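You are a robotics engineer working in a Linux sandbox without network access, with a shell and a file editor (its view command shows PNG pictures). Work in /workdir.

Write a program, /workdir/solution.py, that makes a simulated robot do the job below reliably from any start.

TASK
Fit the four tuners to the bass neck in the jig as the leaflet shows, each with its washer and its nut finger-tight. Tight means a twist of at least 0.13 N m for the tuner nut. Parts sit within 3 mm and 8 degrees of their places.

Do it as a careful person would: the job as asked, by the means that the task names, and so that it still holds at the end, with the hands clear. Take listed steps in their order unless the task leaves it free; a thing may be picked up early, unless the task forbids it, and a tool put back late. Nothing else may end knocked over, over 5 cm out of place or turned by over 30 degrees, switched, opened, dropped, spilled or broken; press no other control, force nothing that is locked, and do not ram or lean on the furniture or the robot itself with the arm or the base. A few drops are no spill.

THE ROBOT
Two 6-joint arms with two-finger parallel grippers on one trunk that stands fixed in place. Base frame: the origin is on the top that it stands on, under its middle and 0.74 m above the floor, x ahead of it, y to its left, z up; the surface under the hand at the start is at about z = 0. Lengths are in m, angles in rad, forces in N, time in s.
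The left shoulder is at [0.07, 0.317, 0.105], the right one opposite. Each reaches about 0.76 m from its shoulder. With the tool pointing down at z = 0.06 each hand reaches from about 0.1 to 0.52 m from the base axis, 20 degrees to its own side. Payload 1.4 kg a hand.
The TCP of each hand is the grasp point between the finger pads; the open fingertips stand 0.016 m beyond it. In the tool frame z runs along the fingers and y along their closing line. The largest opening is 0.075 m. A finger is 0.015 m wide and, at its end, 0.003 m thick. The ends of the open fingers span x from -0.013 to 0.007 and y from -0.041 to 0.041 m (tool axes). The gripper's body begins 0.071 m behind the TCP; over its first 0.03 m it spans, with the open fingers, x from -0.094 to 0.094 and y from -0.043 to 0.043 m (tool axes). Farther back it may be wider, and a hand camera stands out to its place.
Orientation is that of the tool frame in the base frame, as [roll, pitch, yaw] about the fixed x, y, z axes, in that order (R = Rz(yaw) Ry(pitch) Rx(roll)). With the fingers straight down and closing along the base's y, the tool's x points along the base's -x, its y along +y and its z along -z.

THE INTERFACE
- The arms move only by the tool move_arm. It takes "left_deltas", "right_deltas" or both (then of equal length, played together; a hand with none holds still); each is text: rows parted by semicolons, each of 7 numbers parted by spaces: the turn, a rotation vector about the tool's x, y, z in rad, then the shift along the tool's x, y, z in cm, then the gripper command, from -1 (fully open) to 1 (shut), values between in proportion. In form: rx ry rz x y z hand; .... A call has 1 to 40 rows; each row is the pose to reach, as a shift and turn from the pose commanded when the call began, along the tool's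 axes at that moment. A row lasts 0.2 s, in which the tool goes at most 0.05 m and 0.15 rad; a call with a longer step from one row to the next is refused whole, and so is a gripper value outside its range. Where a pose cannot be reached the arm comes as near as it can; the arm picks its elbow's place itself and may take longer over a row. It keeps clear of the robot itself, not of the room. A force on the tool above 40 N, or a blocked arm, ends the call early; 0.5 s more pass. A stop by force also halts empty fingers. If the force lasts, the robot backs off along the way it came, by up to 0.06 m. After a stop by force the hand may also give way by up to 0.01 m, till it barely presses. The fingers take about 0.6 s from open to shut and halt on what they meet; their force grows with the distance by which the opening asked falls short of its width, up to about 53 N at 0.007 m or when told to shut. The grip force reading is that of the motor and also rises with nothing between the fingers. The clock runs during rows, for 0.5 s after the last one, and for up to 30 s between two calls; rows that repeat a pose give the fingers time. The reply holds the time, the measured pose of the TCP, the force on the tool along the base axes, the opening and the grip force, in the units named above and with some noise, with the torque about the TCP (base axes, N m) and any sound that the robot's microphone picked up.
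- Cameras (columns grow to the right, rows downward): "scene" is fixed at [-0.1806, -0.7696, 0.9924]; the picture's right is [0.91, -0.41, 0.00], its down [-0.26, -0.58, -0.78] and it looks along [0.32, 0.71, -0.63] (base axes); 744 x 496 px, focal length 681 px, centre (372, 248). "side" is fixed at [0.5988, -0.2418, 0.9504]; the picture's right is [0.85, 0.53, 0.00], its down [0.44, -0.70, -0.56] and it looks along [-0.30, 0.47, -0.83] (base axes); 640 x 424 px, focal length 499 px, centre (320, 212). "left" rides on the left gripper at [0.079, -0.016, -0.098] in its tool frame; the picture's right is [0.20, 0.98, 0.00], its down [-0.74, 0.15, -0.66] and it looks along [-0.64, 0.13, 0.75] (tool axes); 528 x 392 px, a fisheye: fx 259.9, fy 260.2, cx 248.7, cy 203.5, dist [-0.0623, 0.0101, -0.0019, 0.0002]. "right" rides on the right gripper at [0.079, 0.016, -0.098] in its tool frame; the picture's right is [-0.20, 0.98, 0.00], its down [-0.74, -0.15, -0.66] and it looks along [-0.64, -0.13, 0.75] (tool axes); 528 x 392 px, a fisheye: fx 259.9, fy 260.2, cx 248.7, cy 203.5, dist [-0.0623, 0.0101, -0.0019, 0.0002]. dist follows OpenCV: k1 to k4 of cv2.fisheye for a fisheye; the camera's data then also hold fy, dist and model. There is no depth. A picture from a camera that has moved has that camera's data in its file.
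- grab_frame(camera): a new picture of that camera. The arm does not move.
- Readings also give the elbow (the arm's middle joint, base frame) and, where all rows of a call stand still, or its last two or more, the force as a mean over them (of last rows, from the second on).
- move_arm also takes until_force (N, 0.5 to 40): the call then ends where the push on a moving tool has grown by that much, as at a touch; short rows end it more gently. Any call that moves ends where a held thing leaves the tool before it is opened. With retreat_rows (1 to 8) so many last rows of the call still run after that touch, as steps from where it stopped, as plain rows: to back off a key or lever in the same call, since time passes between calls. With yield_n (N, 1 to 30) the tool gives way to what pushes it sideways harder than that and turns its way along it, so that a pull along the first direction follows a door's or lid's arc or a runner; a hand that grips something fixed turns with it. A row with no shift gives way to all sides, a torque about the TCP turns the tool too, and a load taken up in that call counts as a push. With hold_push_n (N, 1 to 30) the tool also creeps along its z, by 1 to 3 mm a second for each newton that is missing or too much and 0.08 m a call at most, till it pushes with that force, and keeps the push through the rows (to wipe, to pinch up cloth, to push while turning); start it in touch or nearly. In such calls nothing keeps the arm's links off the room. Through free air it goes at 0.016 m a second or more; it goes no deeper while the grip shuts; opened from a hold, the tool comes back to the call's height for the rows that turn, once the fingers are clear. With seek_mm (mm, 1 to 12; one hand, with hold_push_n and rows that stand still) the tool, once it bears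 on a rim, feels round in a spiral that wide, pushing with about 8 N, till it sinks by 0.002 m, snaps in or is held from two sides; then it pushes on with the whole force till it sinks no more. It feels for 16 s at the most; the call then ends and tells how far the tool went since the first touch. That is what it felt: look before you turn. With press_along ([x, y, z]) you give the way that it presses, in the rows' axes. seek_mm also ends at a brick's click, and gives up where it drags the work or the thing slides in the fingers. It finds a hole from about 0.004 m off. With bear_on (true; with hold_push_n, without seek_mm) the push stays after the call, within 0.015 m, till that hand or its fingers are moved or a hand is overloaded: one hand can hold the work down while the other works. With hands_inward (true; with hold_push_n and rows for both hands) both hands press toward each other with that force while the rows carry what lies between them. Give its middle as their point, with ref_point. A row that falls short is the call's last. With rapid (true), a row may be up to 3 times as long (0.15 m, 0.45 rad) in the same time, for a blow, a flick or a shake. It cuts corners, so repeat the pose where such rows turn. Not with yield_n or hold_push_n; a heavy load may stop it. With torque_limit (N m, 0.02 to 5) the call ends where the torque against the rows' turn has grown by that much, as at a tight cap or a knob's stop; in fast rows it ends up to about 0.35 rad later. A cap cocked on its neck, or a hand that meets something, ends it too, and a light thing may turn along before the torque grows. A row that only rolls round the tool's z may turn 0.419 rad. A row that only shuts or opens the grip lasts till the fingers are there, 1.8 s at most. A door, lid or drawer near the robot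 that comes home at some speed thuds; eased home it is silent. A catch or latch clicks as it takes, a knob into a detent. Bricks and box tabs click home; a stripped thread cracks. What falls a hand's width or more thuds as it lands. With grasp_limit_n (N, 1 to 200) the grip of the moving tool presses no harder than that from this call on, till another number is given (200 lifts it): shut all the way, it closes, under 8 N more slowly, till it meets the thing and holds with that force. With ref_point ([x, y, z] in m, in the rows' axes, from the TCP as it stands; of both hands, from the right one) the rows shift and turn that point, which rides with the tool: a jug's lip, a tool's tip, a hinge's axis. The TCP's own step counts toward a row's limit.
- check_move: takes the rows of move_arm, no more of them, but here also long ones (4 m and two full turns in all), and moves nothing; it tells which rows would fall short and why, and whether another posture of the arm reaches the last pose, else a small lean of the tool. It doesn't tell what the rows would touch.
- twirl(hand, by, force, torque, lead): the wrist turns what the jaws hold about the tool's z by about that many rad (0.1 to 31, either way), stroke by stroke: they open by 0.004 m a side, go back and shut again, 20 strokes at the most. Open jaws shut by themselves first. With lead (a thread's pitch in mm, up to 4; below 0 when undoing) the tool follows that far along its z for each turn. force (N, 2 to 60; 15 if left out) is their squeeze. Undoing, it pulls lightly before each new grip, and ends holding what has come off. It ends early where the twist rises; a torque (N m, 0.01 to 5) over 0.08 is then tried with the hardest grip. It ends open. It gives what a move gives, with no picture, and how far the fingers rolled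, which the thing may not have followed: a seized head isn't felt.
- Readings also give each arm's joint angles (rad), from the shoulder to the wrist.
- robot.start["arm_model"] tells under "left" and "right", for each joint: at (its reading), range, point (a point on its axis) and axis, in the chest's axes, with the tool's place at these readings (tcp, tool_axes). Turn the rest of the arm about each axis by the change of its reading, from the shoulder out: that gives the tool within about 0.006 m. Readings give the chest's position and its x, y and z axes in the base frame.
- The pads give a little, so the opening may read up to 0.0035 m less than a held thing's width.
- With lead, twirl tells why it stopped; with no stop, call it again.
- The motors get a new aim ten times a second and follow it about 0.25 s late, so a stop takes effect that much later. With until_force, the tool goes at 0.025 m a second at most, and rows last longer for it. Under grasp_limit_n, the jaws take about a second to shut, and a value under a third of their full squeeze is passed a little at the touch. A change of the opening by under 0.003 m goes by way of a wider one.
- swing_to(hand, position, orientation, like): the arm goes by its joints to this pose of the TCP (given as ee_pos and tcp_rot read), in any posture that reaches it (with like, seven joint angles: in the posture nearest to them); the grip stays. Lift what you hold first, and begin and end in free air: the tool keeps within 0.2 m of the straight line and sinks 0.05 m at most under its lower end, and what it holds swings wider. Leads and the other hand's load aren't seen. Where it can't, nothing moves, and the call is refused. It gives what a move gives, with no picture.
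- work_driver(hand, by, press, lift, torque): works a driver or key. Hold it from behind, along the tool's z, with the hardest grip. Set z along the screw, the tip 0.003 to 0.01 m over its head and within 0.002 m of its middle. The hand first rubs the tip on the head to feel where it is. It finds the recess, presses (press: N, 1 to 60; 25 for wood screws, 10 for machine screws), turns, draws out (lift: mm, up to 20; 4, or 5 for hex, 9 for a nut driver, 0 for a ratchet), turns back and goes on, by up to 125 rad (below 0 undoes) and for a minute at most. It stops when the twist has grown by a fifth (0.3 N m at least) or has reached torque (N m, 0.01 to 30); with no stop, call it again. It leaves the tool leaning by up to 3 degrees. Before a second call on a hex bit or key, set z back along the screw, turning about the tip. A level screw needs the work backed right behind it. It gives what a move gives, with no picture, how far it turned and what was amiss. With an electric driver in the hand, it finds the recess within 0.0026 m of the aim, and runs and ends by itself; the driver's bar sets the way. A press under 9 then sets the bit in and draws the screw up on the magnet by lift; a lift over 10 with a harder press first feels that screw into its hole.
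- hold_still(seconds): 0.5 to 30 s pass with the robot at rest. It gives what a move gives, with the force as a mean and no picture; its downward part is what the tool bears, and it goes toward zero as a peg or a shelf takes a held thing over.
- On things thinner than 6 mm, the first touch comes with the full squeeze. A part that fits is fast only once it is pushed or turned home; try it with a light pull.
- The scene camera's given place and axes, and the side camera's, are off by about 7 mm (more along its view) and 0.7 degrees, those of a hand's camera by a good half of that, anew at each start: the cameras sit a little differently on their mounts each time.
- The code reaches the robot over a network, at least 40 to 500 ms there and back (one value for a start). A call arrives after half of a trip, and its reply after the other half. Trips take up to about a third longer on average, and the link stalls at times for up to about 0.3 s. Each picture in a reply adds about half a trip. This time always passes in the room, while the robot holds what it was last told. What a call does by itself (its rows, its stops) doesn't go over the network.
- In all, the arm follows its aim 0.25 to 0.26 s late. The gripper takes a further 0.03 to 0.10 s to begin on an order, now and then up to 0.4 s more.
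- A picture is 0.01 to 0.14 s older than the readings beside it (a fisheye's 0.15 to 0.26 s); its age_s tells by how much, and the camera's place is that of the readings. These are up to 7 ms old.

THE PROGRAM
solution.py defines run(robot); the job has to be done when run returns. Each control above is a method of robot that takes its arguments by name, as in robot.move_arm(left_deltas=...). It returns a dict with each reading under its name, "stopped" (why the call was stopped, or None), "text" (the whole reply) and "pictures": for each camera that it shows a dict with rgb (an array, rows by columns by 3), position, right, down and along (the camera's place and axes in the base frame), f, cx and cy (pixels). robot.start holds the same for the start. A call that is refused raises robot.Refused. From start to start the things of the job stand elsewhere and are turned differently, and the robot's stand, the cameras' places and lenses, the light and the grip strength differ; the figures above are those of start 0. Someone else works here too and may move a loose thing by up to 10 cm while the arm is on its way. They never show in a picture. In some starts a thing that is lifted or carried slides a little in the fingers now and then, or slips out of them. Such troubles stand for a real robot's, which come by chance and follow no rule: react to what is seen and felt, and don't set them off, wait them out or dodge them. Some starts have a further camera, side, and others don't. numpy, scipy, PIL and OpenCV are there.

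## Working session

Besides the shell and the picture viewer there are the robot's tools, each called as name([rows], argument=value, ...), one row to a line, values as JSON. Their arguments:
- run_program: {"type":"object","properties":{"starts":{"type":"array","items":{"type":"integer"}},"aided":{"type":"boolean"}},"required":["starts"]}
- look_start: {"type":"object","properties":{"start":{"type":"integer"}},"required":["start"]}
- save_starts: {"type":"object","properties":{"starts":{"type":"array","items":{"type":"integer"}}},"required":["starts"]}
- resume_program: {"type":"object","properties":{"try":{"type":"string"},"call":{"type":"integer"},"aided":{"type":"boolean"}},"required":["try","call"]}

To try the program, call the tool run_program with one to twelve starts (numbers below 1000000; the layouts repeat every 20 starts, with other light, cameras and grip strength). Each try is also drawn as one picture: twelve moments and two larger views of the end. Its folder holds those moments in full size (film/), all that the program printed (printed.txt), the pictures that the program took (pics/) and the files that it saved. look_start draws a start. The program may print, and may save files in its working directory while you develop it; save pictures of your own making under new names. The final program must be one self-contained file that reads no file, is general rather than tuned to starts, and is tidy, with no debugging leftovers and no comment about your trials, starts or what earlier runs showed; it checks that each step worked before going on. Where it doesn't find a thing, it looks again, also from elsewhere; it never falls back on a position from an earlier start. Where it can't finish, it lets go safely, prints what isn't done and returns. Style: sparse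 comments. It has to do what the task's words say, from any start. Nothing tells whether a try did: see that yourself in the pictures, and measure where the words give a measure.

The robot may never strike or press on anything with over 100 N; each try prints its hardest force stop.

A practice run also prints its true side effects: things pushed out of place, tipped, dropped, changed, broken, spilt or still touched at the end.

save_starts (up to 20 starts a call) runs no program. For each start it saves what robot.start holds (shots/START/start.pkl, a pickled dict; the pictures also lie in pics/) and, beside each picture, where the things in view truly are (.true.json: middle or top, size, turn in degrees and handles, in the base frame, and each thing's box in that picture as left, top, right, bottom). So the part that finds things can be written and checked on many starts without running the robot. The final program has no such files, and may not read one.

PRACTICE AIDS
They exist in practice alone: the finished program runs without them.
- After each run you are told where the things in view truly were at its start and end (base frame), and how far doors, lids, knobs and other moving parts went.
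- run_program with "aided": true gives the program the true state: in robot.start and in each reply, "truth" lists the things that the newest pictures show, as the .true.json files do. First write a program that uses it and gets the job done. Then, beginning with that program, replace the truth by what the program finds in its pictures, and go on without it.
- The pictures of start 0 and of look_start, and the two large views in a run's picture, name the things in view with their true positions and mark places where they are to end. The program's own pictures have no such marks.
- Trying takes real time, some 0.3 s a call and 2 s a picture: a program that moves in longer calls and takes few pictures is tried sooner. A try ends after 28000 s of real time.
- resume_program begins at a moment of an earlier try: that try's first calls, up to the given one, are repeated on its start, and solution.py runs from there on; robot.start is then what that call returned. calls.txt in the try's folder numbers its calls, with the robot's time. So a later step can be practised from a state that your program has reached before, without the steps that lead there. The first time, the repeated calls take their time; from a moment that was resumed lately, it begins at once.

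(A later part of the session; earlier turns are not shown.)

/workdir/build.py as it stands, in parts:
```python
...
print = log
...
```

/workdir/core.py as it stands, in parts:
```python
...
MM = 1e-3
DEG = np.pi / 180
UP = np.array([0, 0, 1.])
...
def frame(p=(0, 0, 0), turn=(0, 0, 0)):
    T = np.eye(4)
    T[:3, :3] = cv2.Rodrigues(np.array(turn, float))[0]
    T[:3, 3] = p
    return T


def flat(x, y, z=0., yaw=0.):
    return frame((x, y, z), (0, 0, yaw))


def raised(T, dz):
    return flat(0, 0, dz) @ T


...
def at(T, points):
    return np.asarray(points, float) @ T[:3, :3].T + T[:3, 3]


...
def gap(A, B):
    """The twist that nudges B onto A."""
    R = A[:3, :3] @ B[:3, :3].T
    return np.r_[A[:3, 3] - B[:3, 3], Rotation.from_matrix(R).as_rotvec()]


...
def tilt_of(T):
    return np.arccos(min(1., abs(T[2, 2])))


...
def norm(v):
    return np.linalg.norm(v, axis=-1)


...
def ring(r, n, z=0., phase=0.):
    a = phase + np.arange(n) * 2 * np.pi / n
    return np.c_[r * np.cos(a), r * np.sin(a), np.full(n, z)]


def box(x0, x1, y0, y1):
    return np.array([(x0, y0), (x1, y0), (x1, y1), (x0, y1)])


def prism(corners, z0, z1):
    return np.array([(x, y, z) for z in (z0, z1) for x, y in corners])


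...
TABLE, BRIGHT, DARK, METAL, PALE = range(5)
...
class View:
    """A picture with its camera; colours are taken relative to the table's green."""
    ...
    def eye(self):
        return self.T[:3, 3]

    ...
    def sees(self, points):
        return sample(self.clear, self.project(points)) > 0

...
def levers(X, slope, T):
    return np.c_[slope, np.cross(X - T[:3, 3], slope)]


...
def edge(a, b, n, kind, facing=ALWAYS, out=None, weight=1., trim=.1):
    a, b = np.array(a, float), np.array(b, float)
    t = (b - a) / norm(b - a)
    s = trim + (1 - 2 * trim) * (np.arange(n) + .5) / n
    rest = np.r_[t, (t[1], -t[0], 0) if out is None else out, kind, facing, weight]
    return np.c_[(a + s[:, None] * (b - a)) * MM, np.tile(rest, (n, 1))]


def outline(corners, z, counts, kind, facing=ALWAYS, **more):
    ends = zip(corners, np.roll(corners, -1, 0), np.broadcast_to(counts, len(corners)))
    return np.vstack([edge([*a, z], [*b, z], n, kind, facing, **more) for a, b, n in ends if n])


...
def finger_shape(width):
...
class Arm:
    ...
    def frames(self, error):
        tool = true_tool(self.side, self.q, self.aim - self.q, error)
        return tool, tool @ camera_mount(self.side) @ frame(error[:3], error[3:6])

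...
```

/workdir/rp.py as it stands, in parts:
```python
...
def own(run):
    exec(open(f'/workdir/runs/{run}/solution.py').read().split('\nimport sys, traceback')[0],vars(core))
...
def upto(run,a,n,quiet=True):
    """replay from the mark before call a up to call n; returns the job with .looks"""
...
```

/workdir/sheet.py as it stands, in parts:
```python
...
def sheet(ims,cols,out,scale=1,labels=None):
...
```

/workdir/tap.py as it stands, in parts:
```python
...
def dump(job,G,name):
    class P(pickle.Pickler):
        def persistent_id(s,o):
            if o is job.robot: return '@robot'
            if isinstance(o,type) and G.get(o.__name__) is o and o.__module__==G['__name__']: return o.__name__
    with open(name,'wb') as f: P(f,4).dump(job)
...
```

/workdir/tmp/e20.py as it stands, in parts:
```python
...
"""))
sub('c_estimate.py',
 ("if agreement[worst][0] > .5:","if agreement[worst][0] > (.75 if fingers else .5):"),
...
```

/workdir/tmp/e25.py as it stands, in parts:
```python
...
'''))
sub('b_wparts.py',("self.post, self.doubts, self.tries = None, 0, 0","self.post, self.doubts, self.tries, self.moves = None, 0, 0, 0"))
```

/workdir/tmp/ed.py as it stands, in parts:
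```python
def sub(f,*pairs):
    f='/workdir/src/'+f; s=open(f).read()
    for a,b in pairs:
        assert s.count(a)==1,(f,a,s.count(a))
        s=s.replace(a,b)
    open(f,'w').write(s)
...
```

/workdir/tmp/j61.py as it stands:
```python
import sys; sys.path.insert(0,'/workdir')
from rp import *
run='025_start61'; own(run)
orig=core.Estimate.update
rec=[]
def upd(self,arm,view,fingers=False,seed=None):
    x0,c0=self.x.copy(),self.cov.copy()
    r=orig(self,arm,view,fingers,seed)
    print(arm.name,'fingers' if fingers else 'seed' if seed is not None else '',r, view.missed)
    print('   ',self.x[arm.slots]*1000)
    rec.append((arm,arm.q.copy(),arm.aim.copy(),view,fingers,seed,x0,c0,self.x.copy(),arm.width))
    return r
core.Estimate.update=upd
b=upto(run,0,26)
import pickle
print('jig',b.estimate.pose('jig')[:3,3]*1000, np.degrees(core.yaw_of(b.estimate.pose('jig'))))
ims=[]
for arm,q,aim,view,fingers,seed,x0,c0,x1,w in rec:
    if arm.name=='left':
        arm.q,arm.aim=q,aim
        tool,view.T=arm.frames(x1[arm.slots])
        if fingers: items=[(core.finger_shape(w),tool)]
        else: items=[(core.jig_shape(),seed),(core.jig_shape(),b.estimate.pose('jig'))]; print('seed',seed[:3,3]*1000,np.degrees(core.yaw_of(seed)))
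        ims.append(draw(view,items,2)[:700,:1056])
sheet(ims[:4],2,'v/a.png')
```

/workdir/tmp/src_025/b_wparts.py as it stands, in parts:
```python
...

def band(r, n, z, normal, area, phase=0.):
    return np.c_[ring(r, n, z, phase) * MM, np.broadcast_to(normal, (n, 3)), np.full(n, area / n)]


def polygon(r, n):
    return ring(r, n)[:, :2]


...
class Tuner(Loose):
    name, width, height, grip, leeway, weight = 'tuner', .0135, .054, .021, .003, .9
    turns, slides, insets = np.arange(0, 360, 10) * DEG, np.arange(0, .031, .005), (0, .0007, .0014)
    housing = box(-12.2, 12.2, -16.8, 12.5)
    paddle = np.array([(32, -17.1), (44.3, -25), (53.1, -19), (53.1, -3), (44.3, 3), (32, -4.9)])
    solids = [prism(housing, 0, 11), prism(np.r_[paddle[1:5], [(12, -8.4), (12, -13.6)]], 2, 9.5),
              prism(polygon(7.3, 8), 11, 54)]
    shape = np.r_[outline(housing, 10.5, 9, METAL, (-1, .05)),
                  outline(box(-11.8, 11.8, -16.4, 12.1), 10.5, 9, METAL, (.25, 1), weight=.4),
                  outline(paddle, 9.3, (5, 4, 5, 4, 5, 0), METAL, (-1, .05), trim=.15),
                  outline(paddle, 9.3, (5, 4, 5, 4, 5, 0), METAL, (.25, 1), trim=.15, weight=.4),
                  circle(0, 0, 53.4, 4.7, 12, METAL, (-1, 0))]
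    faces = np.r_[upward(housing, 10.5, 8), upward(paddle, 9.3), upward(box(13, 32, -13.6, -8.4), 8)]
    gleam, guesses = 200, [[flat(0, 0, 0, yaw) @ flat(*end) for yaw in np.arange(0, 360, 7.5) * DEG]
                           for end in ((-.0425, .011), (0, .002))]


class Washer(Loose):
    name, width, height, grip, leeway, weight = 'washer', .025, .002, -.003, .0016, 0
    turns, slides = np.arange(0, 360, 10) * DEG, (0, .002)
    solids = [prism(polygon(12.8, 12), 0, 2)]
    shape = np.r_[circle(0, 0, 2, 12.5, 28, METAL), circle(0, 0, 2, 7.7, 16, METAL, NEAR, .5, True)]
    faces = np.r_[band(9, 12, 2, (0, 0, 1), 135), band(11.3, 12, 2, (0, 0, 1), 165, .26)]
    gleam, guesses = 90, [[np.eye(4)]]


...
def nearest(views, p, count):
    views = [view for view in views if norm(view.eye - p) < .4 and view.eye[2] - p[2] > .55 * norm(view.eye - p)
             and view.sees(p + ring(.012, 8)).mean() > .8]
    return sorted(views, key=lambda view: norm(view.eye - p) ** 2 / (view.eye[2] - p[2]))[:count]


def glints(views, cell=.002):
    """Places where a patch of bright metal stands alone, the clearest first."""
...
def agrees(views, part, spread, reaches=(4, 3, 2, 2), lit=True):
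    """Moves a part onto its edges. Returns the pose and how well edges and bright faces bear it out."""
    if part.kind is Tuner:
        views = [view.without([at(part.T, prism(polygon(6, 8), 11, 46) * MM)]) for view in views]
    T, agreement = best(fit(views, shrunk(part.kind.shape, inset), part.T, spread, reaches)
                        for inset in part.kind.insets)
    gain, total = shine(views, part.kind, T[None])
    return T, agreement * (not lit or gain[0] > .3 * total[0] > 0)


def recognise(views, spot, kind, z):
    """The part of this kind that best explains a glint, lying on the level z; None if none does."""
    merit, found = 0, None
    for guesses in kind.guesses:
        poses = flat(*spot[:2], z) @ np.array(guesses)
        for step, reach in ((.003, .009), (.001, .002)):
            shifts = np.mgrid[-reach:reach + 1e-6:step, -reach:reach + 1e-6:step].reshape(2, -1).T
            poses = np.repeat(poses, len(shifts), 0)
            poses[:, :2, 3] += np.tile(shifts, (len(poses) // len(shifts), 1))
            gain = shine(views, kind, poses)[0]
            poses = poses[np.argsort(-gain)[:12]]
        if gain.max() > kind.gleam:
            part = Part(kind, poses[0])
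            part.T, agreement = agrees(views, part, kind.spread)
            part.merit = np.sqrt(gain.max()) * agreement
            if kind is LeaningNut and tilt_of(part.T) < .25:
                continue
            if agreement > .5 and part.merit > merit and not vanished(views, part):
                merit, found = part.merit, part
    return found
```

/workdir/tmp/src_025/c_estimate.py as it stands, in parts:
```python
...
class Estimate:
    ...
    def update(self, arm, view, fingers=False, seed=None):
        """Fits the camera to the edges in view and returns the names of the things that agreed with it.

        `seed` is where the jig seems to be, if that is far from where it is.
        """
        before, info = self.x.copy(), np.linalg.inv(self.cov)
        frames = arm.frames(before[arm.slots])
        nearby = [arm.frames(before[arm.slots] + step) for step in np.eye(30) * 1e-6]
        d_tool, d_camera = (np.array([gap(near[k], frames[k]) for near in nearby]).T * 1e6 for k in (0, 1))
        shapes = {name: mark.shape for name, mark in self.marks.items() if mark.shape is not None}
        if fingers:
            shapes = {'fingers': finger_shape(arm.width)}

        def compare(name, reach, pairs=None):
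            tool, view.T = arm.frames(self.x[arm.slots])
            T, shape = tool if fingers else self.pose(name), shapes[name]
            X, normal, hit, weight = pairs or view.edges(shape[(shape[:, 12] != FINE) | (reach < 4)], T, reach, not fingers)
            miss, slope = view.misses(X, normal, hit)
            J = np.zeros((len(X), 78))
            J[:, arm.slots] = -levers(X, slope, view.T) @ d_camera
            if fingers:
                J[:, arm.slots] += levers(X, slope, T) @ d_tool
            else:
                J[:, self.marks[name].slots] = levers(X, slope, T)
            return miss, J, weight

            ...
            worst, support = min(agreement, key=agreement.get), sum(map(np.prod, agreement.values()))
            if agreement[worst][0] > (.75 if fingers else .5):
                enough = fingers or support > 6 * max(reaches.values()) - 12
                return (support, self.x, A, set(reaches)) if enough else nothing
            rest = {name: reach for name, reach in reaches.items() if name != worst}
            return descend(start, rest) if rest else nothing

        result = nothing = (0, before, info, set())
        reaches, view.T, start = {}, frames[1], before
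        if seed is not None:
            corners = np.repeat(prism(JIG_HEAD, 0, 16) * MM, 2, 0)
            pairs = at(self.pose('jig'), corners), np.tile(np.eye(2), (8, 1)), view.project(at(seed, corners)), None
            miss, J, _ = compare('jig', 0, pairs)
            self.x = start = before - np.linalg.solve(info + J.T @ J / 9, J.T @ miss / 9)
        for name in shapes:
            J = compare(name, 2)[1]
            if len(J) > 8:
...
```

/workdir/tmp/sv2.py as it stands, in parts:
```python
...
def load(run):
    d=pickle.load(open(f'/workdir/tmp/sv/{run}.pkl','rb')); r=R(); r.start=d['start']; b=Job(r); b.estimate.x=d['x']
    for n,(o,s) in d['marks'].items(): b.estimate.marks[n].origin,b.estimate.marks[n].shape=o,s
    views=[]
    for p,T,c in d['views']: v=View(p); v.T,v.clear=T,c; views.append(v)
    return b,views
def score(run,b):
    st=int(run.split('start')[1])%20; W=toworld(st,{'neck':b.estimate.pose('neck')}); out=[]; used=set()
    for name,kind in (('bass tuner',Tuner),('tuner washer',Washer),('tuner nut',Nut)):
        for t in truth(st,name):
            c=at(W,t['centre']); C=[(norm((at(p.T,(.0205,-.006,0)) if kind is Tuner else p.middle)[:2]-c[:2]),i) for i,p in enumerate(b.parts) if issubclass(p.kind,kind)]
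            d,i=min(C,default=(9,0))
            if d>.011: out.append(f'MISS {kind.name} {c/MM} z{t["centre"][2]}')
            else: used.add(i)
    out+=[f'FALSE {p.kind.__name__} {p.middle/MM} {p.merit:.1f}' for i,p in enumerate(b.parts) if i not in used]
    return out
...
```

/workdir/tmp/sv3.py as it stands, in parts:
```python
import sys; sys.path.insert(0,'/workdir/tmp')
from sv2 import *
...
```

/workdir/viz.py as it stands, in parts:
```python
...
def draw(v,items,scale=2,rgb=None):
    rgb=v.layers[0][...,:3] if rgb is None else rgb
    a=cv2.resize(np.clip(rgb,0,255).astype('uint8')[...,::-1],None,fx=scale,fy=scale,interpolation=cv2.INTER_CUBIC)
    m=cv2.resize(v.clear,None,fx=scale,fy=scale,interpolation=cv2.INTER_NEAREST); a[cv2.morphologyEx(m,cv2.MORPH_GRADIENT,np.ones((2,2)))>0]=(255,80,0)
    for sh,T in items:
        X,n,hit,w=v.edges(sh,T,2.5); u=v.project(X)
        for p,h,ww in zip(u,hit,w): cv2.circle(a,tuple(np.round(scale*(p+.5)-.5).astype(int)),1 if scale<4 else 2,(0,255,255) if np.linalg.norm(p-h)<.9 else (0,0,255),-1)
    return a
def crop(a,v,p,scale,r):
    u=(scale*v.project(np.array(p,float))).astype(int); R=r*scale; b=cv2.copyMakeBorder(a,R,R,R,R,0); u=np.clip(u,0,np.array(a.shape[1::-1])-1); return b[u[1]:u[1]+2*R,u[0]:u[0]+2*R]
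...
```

View /workdir/v/a.png

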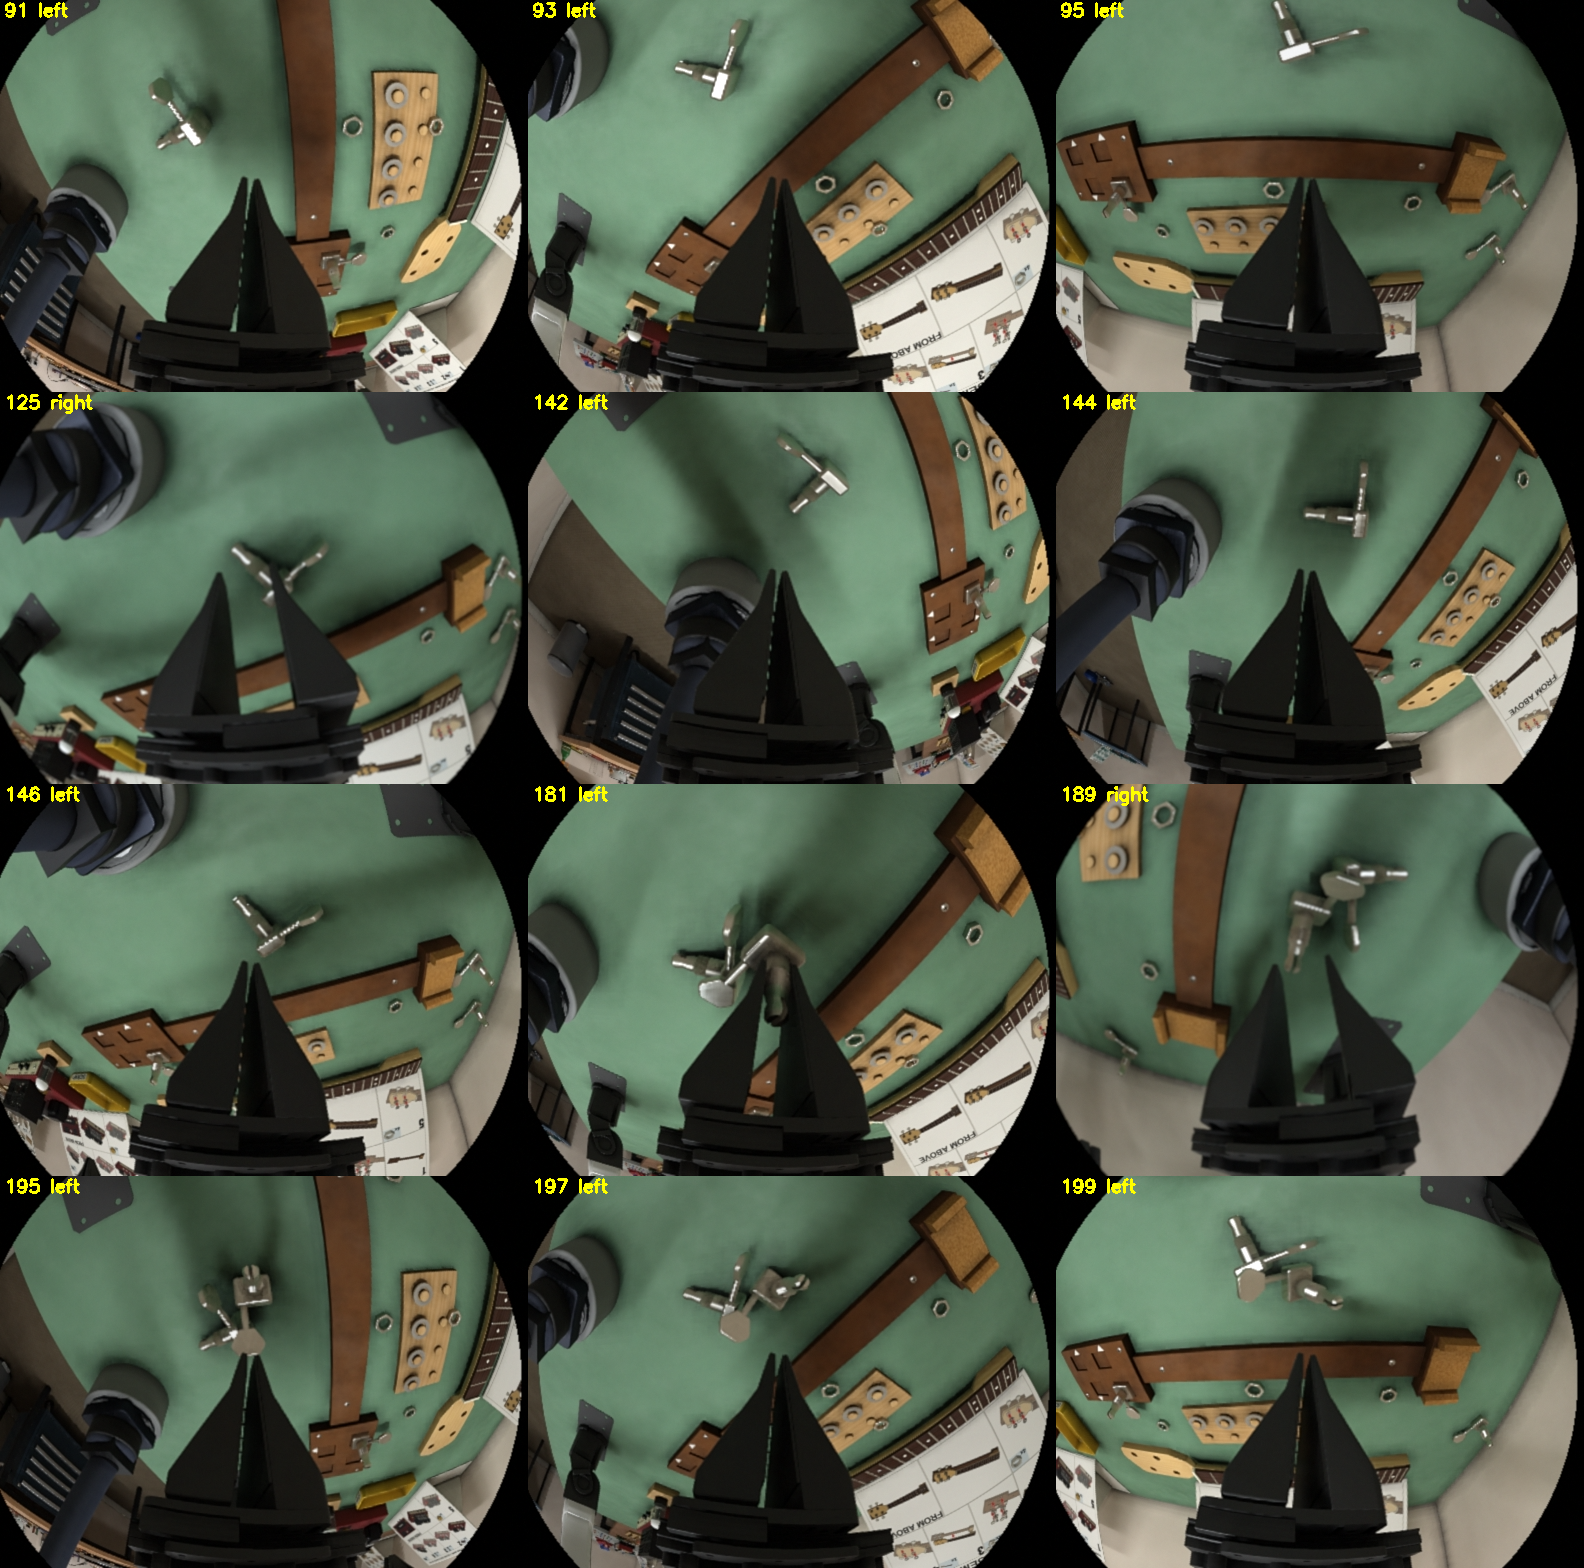

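```bash
cd /workdir; export OMP_NUM_THREADS=1 OPENBLAS_NUM_THREADS=1; cat tmp/ed.py; cat > tmp/e1.py <<'E'
import sys; sys.path.insert(0,'/workdir/tmp')
from ed import *
sub('c_estimate.py',
("""        frames = arm.frames(before[arm.slots])
        nearby = [arm.frames(before[arm.slots] + step) for step in np.eye(30) * 1e-6]
        d_tool, d_camera = (np.array([gap(near[k], frames[k]) for near in nearby]).T * 1e6 for k in (0, 1))
""","""        camera = arm.frames(before[arm.slots])[1]
        rates = np.array([gap(arm.frames(before[arm.slots] + step)[1], camera) for step in np.eye(30) * 1e-6]).T * 1e6
"""),
("""            shapes = {'fingers': finger_shape(arm.width)}
""","""            shapes, rates[:, 6:] = {'fingers': finger_shape(arm.width)}, 0  # they tell only of the camera's mount
"""),
("""@ d_camera
            if fingers:
                J[:, arm.slots] += levers(X, slope, T) @ d_tool
            else:
""","""@ rates
            if not fingers:
"""),
("{}, frames[1], before","{}, camera, before"))
E
python tmp/e1.py; python build.py; sed -e 's/; own(run)//' -e 's/b=upto(run,0,26)/b=upto(run,0,22)/' tmp/j61.py > tmp/j61b.py; python tmp/j61b.py 2>&1 | tail -12 | cut -c1-200; cat tap.py | head -80
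```

```text
def sub(f,*pairs):
    f='/workdir/src/'+f; s=open(f).read()
    for a,b in pairs:
        assert s.count(a)==1,(f,a,s.count(a))
        s=s.replace(a,b)
    open(f,'w').write(s)
def between(f,a,b,new):
    f='/workdir/src/'+f; s=open(f).read(); i=s.index(a); j=s.index(b,i) if b else len(s)
    open(f,'w').write(s[:i]+new+s[j:])
   -1.1   -0.    -0.4   -1.5    2.    -0. ]
right  {'neck', 'board', 'jig'} set()
    [   0.2    0.     1.8   -3.8    6.1   -1.9  -14.    56.2   -0.8   -4.8  -12.9 -125.    -0.5   -0.6    2.3   61.    32.  -101.8   -2.7    0.9  -10.6   -0.3   -0.6    1.7
   -0.3   -0.4   -0.9   -1.5    2.     0.2]
left fingers {'fingers'} set()
    [   1.7   -5.4   -1.6    5.6    2.6   -3.    59.7   54.     0.     0.     0.  -124.1    0.     0.     0.     0.     0.     0.     0.     0.     0.     0.     0.     0.
    0.     0.     0.     0.     0.     0. ]
left seed {'neck', 'board', 'jig'} set()
    [   1.6   -5.4   -1.6    5.8    3.    -2.9   59.1   48.7    0.8    6.3   -3.4 -129.6    1.     1.4    0.1   34.7   11.5   18.3    0.7    0.2    0.    -0.     0.9    0.9
    0.     0.     0.     0.     0.     0. ]
jig [ 244. -148.   -0.] -7.999996280469844
seed [ 248. -168.    0.] -8.0
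"""dev only: records every robot call; replays them offline"""
import pickle,os,sys,time,traceback
class Tap:
    def __init__(s,robot):
        s._r=robot; s.start=robot.start; s.Refused=robot.Refused; s._f=open('tap.pkl','wb'); s.n=0; s.t=robot.start.get('time_s'); s._put('start',{},robot.start)
    def _put(s,name,kw,r): pickle.dump((name,kw,r),s._f); s._f.flush()
    def __getattr__(s,name):
        def f(**kw):
            try: r=getattr(s._r,name)(**kw)
            except s.Refused as e: s._put(name,kw,str(e)); raise
            s.n+=1; s.t=r.get('time_s',s.t); s._put(name,kw,r); return r
        return f
def load(run):
    f=open(f'/workdir/runs/{run}/tap.pkl','rb')
    while True:
        try: yield pickle.load(f)
        except EOFError: return
class End(BaseException): pass
class Replay:
    class Refused(Exception): pass
    def __init__(s,run): s._g=load(run); s.start=next(s._g)[2]; s.n=0; s.t=s.start.get('time_s')
    def __getattr__(s,name):
        def f(**kw):
            e=next(s._g,None)
            if e is None or e[0]!=name: raise End(f'{s.n} {name} {e and e[0]}')
            if isinstance(e[2],str): raise s.Refused(e[2])
            s.n+=1; s.t=e[2].get('time_s',s.t); return e[2]
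        return f
import glob,io
def dump(job,G,name):
    class P(pickle.Pickler):
        def persistent_id(s,o):
            if o is job.robot: return '@robot'
            if isinstance(o,type) and G.get(o.__name__) is o and o.__module__==G['__name__']: return o.__name__
    with open(name,'wb') as f: P(f,4).dump(job)
def undump(name,G,robot):
    class U(pickle.Unpickler):
        def persistent_load(s,k): return robot if k=='@robot' else G[k]
    return U(open(name,'rb')).load()
def checkpoint_for(t,st):
    c=sorted(glob.glob(f'/workdir/runs/*_start{st}/ck_{t:.1f}.pkl')); return c[-1]
```

```bash
cd /workdir; export OMP_NUM_THREADS=1 OPENBLAS_NUM_THREADS=1; cat > tmp/f1.py <<'E'
import sys; sys.path.insert(0,'/workdir')
from rp import *
import pickle
run='025_start65'; own(run); V=[]
for a,n in ((88,146),):
    b=upto(run,a,n); V+=b.looks
keep=[v for v in V if v.sees(np.array([[.12,.07,.01]]))[0] and norm(v.eye-[.12,.07,0])<.36]
print([v.n for v in keep])
D=[dict(n=v.n,T=v.T,rgb=v.rgb,clear=v.clear,focal=v.focal,centre=v.centre,dist=v.dist,layers={k:getattr(v,k) for k in ('table','metal','light','red','blue','grey')}) for v in keep]
pickle.dump(D,open('tmp/f65.pkl','wb'))
ims=[];p=np.array([.115,.075,.01])
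for v in [v for v in keep if v.n in (91,93,95,125,142,144,146,119)]:
    for a in (v.rgb[...,::-1],(np.dstack([v.metal,v.table,0*v.table])*255).astype('u1')):
        im=crop(cv2.resize(a,None,fx=4,fy=4,interpolation=cv2.INTER_CUBIC),v,p,4,56).copy(); cv2.putText(im,f'{v.n}',(4,24),0,.8,(0,255,255),2); ims.append(im)
sheet(ims,4,'v/a.png')
import json,glob
print([t for t in json.load(open(glob.glob('shots/5/pics/*scene.true.json')[0]))['things'] if 'bass tuner' in t['name']][0])
E
python tmp/f1.py
```

```text
[91, 93, 95, 104, 115, 125, 126, 142, 144, 146]
{'name': 'bass tuner', 'centre': [0.398, 0.365, 0.027], 'size': [0.037, 0.066, 0.054], 'yaw': -123.0, 'tilt': 0, 'foot_top_z': [0.0, 0.054], 'box': [247, 208, 284, 240]}
```

View /workdir/v/a.png

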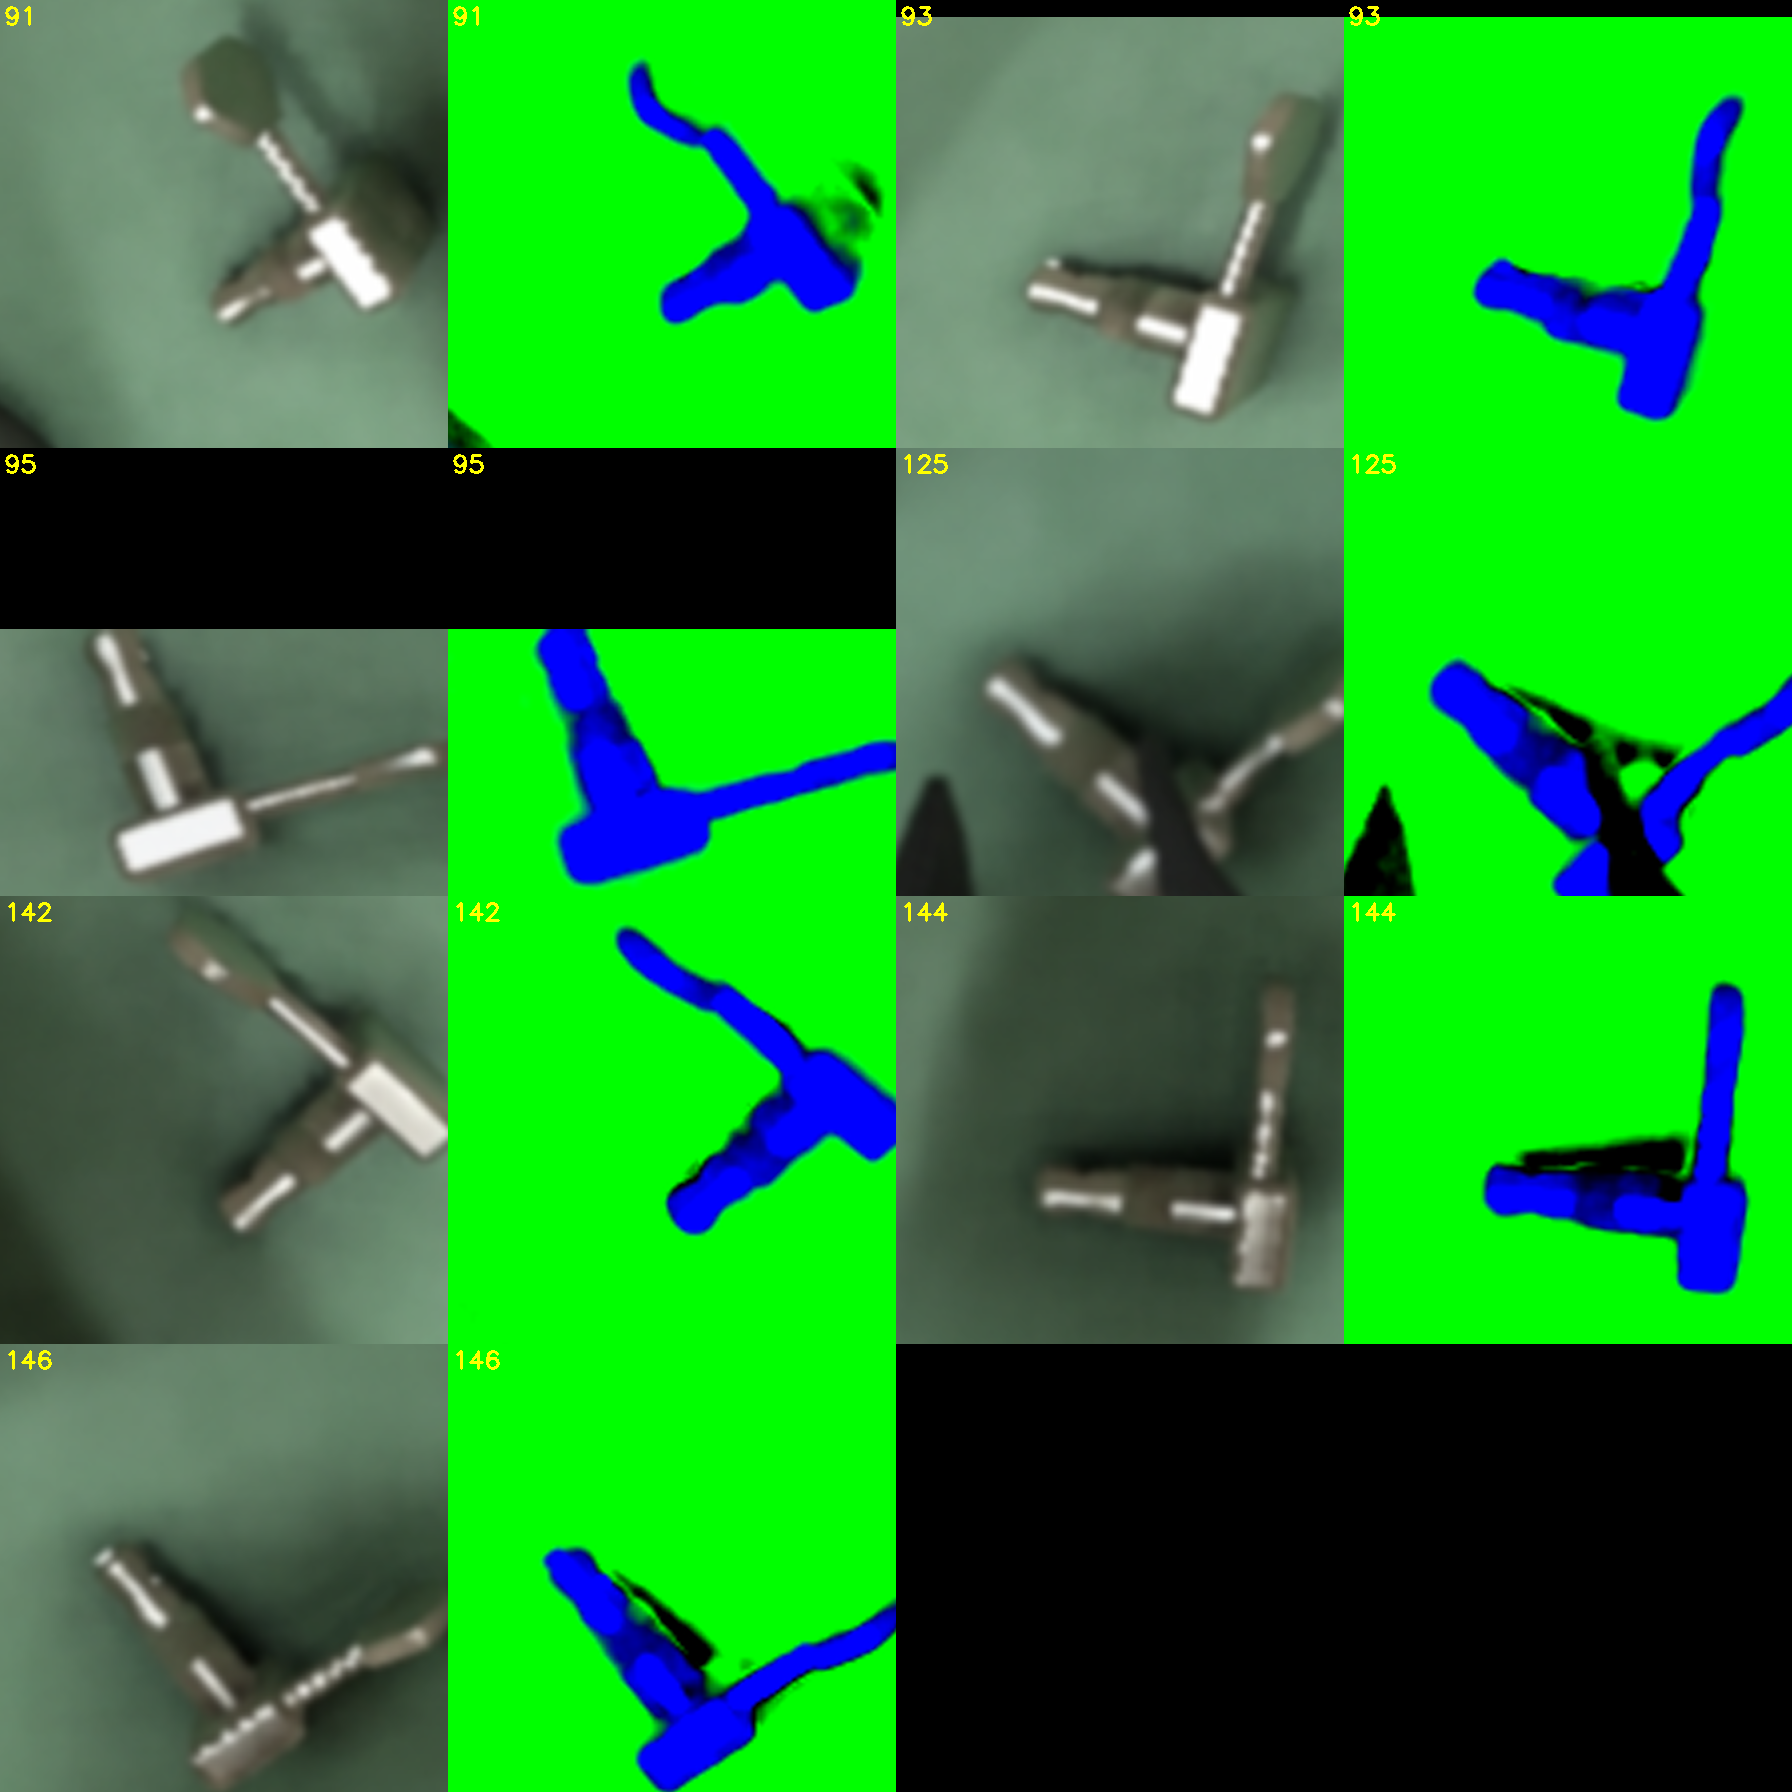

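```bash
cd /workdir; export OMP_NUM_THREADS=1 OPENBLAS_NUM_THREADS=1; cat > tmp/e2.py <<'E'
import sys; sys.path.insert(0,'/workdir/tmp')
from ed import *
sub('b_wparts.py',
('''def band(r, n,''','''def sides(corners, z0, z1, cell=4.5):
    """The same for the sides of a prism."""
    levels = np.linspace(z0, z1, 2 * int((z1 - z0) / cell) + 3)[1::2]
    rows = []
    for a, b in zip(corners, np.roll(corners, -1, 0)):
        n = int(norm(b - a) / cell) + 1
        points = np.vstack([edge([*a, z], [*b, z], n, METAL, trim=0) for z in levels])
        rows.append(np.c_[points[:, :3], points[:, 6:9], np.full(len(points), norm(b - a) * (z1 - z0) / len(points))])
    return np.vstack(rows)


def rod(T, r, z0, z1, n):
    """Lines along a rod; those that face sideways are its outline."""
    return np.vstack([edge(at(T, r * out + z0 * UP), at(T, r * out + z1 * UP), n, METAL, (-.1, .16), T[:3, :3] @ out)
                      for out in ring(1, 24)])


def band(r, n,'''),
('''class Washer(Loose):''','''def resting(turn):
    """The pose of a tuner that is turned so and touches the table, with its housing over the origin."""
    T = frame(turn=turn) @ flat(0, 0, -.008)
    return raised(T, -at(T, np.vstack(Tuner.solids) * MM)[:, 2].min())


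class LeaningTuner(Tuner):
    spread, stuck, slides, insets = (.003, .003, .003, .12, .12, .1), True, (0,), (.0007,)
    guesses = [[flat(0, 0, 0, yaw * DEG) @ resting(turn) for yaw in range(0, 360, 10) for turn in turns]
               for turns in (ring(.22, 6), ring(.45, 8))]


class FallenTuner(LeaningTuner):
    """It lies on one side of its housing and on the tip of its post."""
    spread, grip = (.003, .003, .001, .04, .04, .1), .026
    shape = np.r_[rod(np.eye(4), 6.2, 13, 33, 8), rod(np.eye(4), 4.5, 35, 53, 8),
                  rod(frame((0, -11, 5.6), (0, np.pi / 2, 0)), 3.2, 14, 32, 8)]
    faces = np.r_[Tuner.faces, sides(Tuner.housing, 0, 11), sides(Tuner.paddle, 2, 9.5), sides(polygon(6.8, 8), 11, 34),
                  sides(polygon(4.8, 8), 34, 54), sides(box(12, 32, -13.6, -8.4), 3, 8)]
    guesses = [[flat(0, 0, 0, yaw) @ resting(turn) for yaw in np.arange(0, 360, 7.5) * DEG]
               for turn in ((-1.75, 0, 0), (1.83, -.12, .12), (0, -1.75, 0))]


class Washer(Loose):'''),
("""              prism(polygon(7.3, 8), 11, 54)]""","""              np.r_[ring(7.3, 8, 11), ring(7.3, 8, 34), ring(5, 8, 54)]]"""),
("if kind is LeaningNut and tilt_of(part.T) < .25:","if tilt_of(part.T) < {LeaningNut: .25, LeaningTuner: .1}.get(kind, 0):"),
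("    if part.kind is Tuner:\n        views","    if part.kind in (Tuner, LeaningTuner):\n        views"))
E
python tmp/e2.py; python build.py; cat > tmp/f2.py <<'E'
import sys; sys.path.insert(0,'/workdir')
from rp import *
from scipy.spatial import ConvexHull
P=np.vstack(Tuner.solids); H=ConvexHull(P)
seen=set()
for eq,s in zip(H.equations,H.simplices):
    a=norm(np.cross(P[s[1]]-P[s[0]],P[s[2]]-P[s[0]]))/2
    if a>150:
        n=eq[:3]; ax=np.cross(n,[0,0,-1]); ang=np.arccos(-n[2]); print(n.round(2)*100,round(a),(ax/max(norm(ax),1e-9)*ang)*100,'com height',-(eq[:3]@[5,-3,15]+eq[3]))
print(len(FallenTuner.faces),len(FallenTuner.shape))
import pickle,time
V=[]
for d in pickle.load(open('tmp/f65.pkl','rb')):
    v=View(dict(rgb=d['rgb'],position=d['T'][:3,3],right=d['T'][:3,0],down=d['T'][:3,1],along=d['T'][:3,2],f=d['focal'][0],fy=d['focal'][1],cx=d['centre'][0],cy=d['centre'][1],dist=d['dist'],model='fisheye'))
    v.clear=d['clear']; v.n=d['n']; v.rgb=d['rgb']; V.append(v)
ims=[]
for S in (V[:3],V[-3:],V[3:5],V[5:6]):
    for p in glints(S):
        if norm(p-[.115,.075,.01])<.05:
            for kind in (Tuner,LeaningTuner,FallenTuner):
                t=time.time(); vs=nearest(S,p,3); r=recognise(vs,p,kind,0) if vs else None
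                print([v.n for v in S],p*1000,kind.__name__,r and (round(r.merit,1),r.T[:3,3]*1000,at(r.T,(0,0,.026))*1000,round(tilt_of(r.T)/DEG),round(agrees(vs,r,kind.spread)[1],2)),round(time.time()-t,1))
            if r: ims+=[crop(draw(v,[(r.kind.shape,r.T)],4),v,r.middle,4,50) for v in vs]
sheet(ims[:12],4,'v/a.png')
E
python tmp/f2.py
```

```text
[68. -0. 73.] 524 [  0.  239.5   0. ] com height 28.627652922756013
[ 0. 99. 17.] 533 [-174.3    0.     0. ] com height 14.58217892719722
[ 42. -61.  67.] 321 [191.  130.2   0. ] com height 26.03829030607295
[29. 93. 24.] 735 [-173.5   53.5    0. ] com height 15.455490577209265
[50. 74. 45.] 266 [-168.5  114.9    0. ] com height 21.69291418025807
[-99.  -0.  17.] 639 [   0.  -173.7    0. ] com height 16.303266881707554
[-13. -95.  30.] 1293 [185.4 -25.4   0. ] com height 14.099392729172296
[   0.    0. -100.] 357 [0. 0. 0.] com height 15.0
[   0.    0. -100.] 357 [0. 0. 0.] com height 15.0
[   5.   -0. -100.] 600 [0.  4.9 0. ] com height 15.333756253572819
[   5.   -0. -100.] 328 [0.  4.9 0. ] com height 15.333756253572819
[28. 96.  0.] 184 [-150.6   44.6    0. ] com height 16.90601028477335
[-100.    0.    0.] 161 [  -0.  -157.1   -0. ] com height 17.2
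[-100.    0.    0.] 161 [  -0.  -157.1   -0. ] com height 17.2
[-14. -99.   0.] 214 [155.5 -22.6   0. ] com height 16.127319291217308
[-14. -99.   0.] 314 [155.5 -22.6   0. ] com height 16.127319291217308
360 576
[91, 93, 95] [142.  66.  11.] Tuner None 0.2
[91, 93, 95] [142.  66.  11.] LeaningTuner None 1.2
[91, 93, 95] [142.  66.  11.] FallenTuner (14.4, array([154.2,  71.5,  14.8]), array([130.4,  62.1,  10.5]), 80, 0.59) 2.8
[91, 93, 95] [118.  58.  11.] Tuner None 0.3
[91, 93, 95] [118.  58.  11.] LeaningTuner None 1.7
[91, 93, 95] [118.  58.  11.] FallenTuner None 2.8
[142, 144, 146] [150.  66.  11.] Tuner None 0.3
[142, 144, 146] [150.  66.  11.] LeaningTuner None 1.8
[142, 144, 146] [150.  66.  11.] FallenTuner (13.2, array([154.1,  71.4,  14.4]), array([130.2,  62.1,   9.7]), 80, 0.53) 2.2
[142, 144, 146] [116.  58.  11.] Tuner None 0.5
[142, 144, 146] [116.  58.  11.] LeaningTuner None 2.0
[142, 144, 146] [116.  58.  11.] FallenTuner None 2.5
[142, 144, 146] [138. 100.  11.] Tuner None 0.5
[142, 144, 146] [138. 100.  11.] LeaningTuner None 1.5
[142, 144, 146] [138. 100.  11.] FallenTuner None 1.6
[104, 115] [144.  70.  11.] Tuner None 0.2
[104, 115] [144.  70.  11.] LeaningTuner None 1.3
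[104, 115] [144.  70.  11.] FallenTuner (13.6, array([153. ,  72.6,  15. ]), array([129.1,  63.1,  11. ]), 81, 0.57) 1.7
[104, 115] [114.  58.  11.] Tuner None 0.2
[104, 115] [114.  58.  11.] LeaningTuner None 0.7
[104, 115] [114.  58.  11.] FallenTuner None 0.9
[104, 115] [130. 108.  11.] Tuner None 0.2
[104, 115] [130. 108.  11.] LeaningTuner None 1.2
[104, 115] [130. 108.  11.] FallenTuner None 1.0
[125] [116.  58.  11.] Tuner None 0.1
[125] [116.  58.  11.] LeaningTuner None 0.4
[125] [116.  58.  11.] FallenTuner None 0.6
[125] [140. 106.  11.] Tuner None 0.1
[125] [140. 106.  11.] LeaningTuner None 0.4
[125] [140. 106.  11.] FallenTuner None 0.6
[125] [158.  54.  11.] Tuner None 0.0
[125] [158.  54.  11.] LeaningTuner None 0.0
[125] [158.  54.  11.] FallenTuner None 0.0
```

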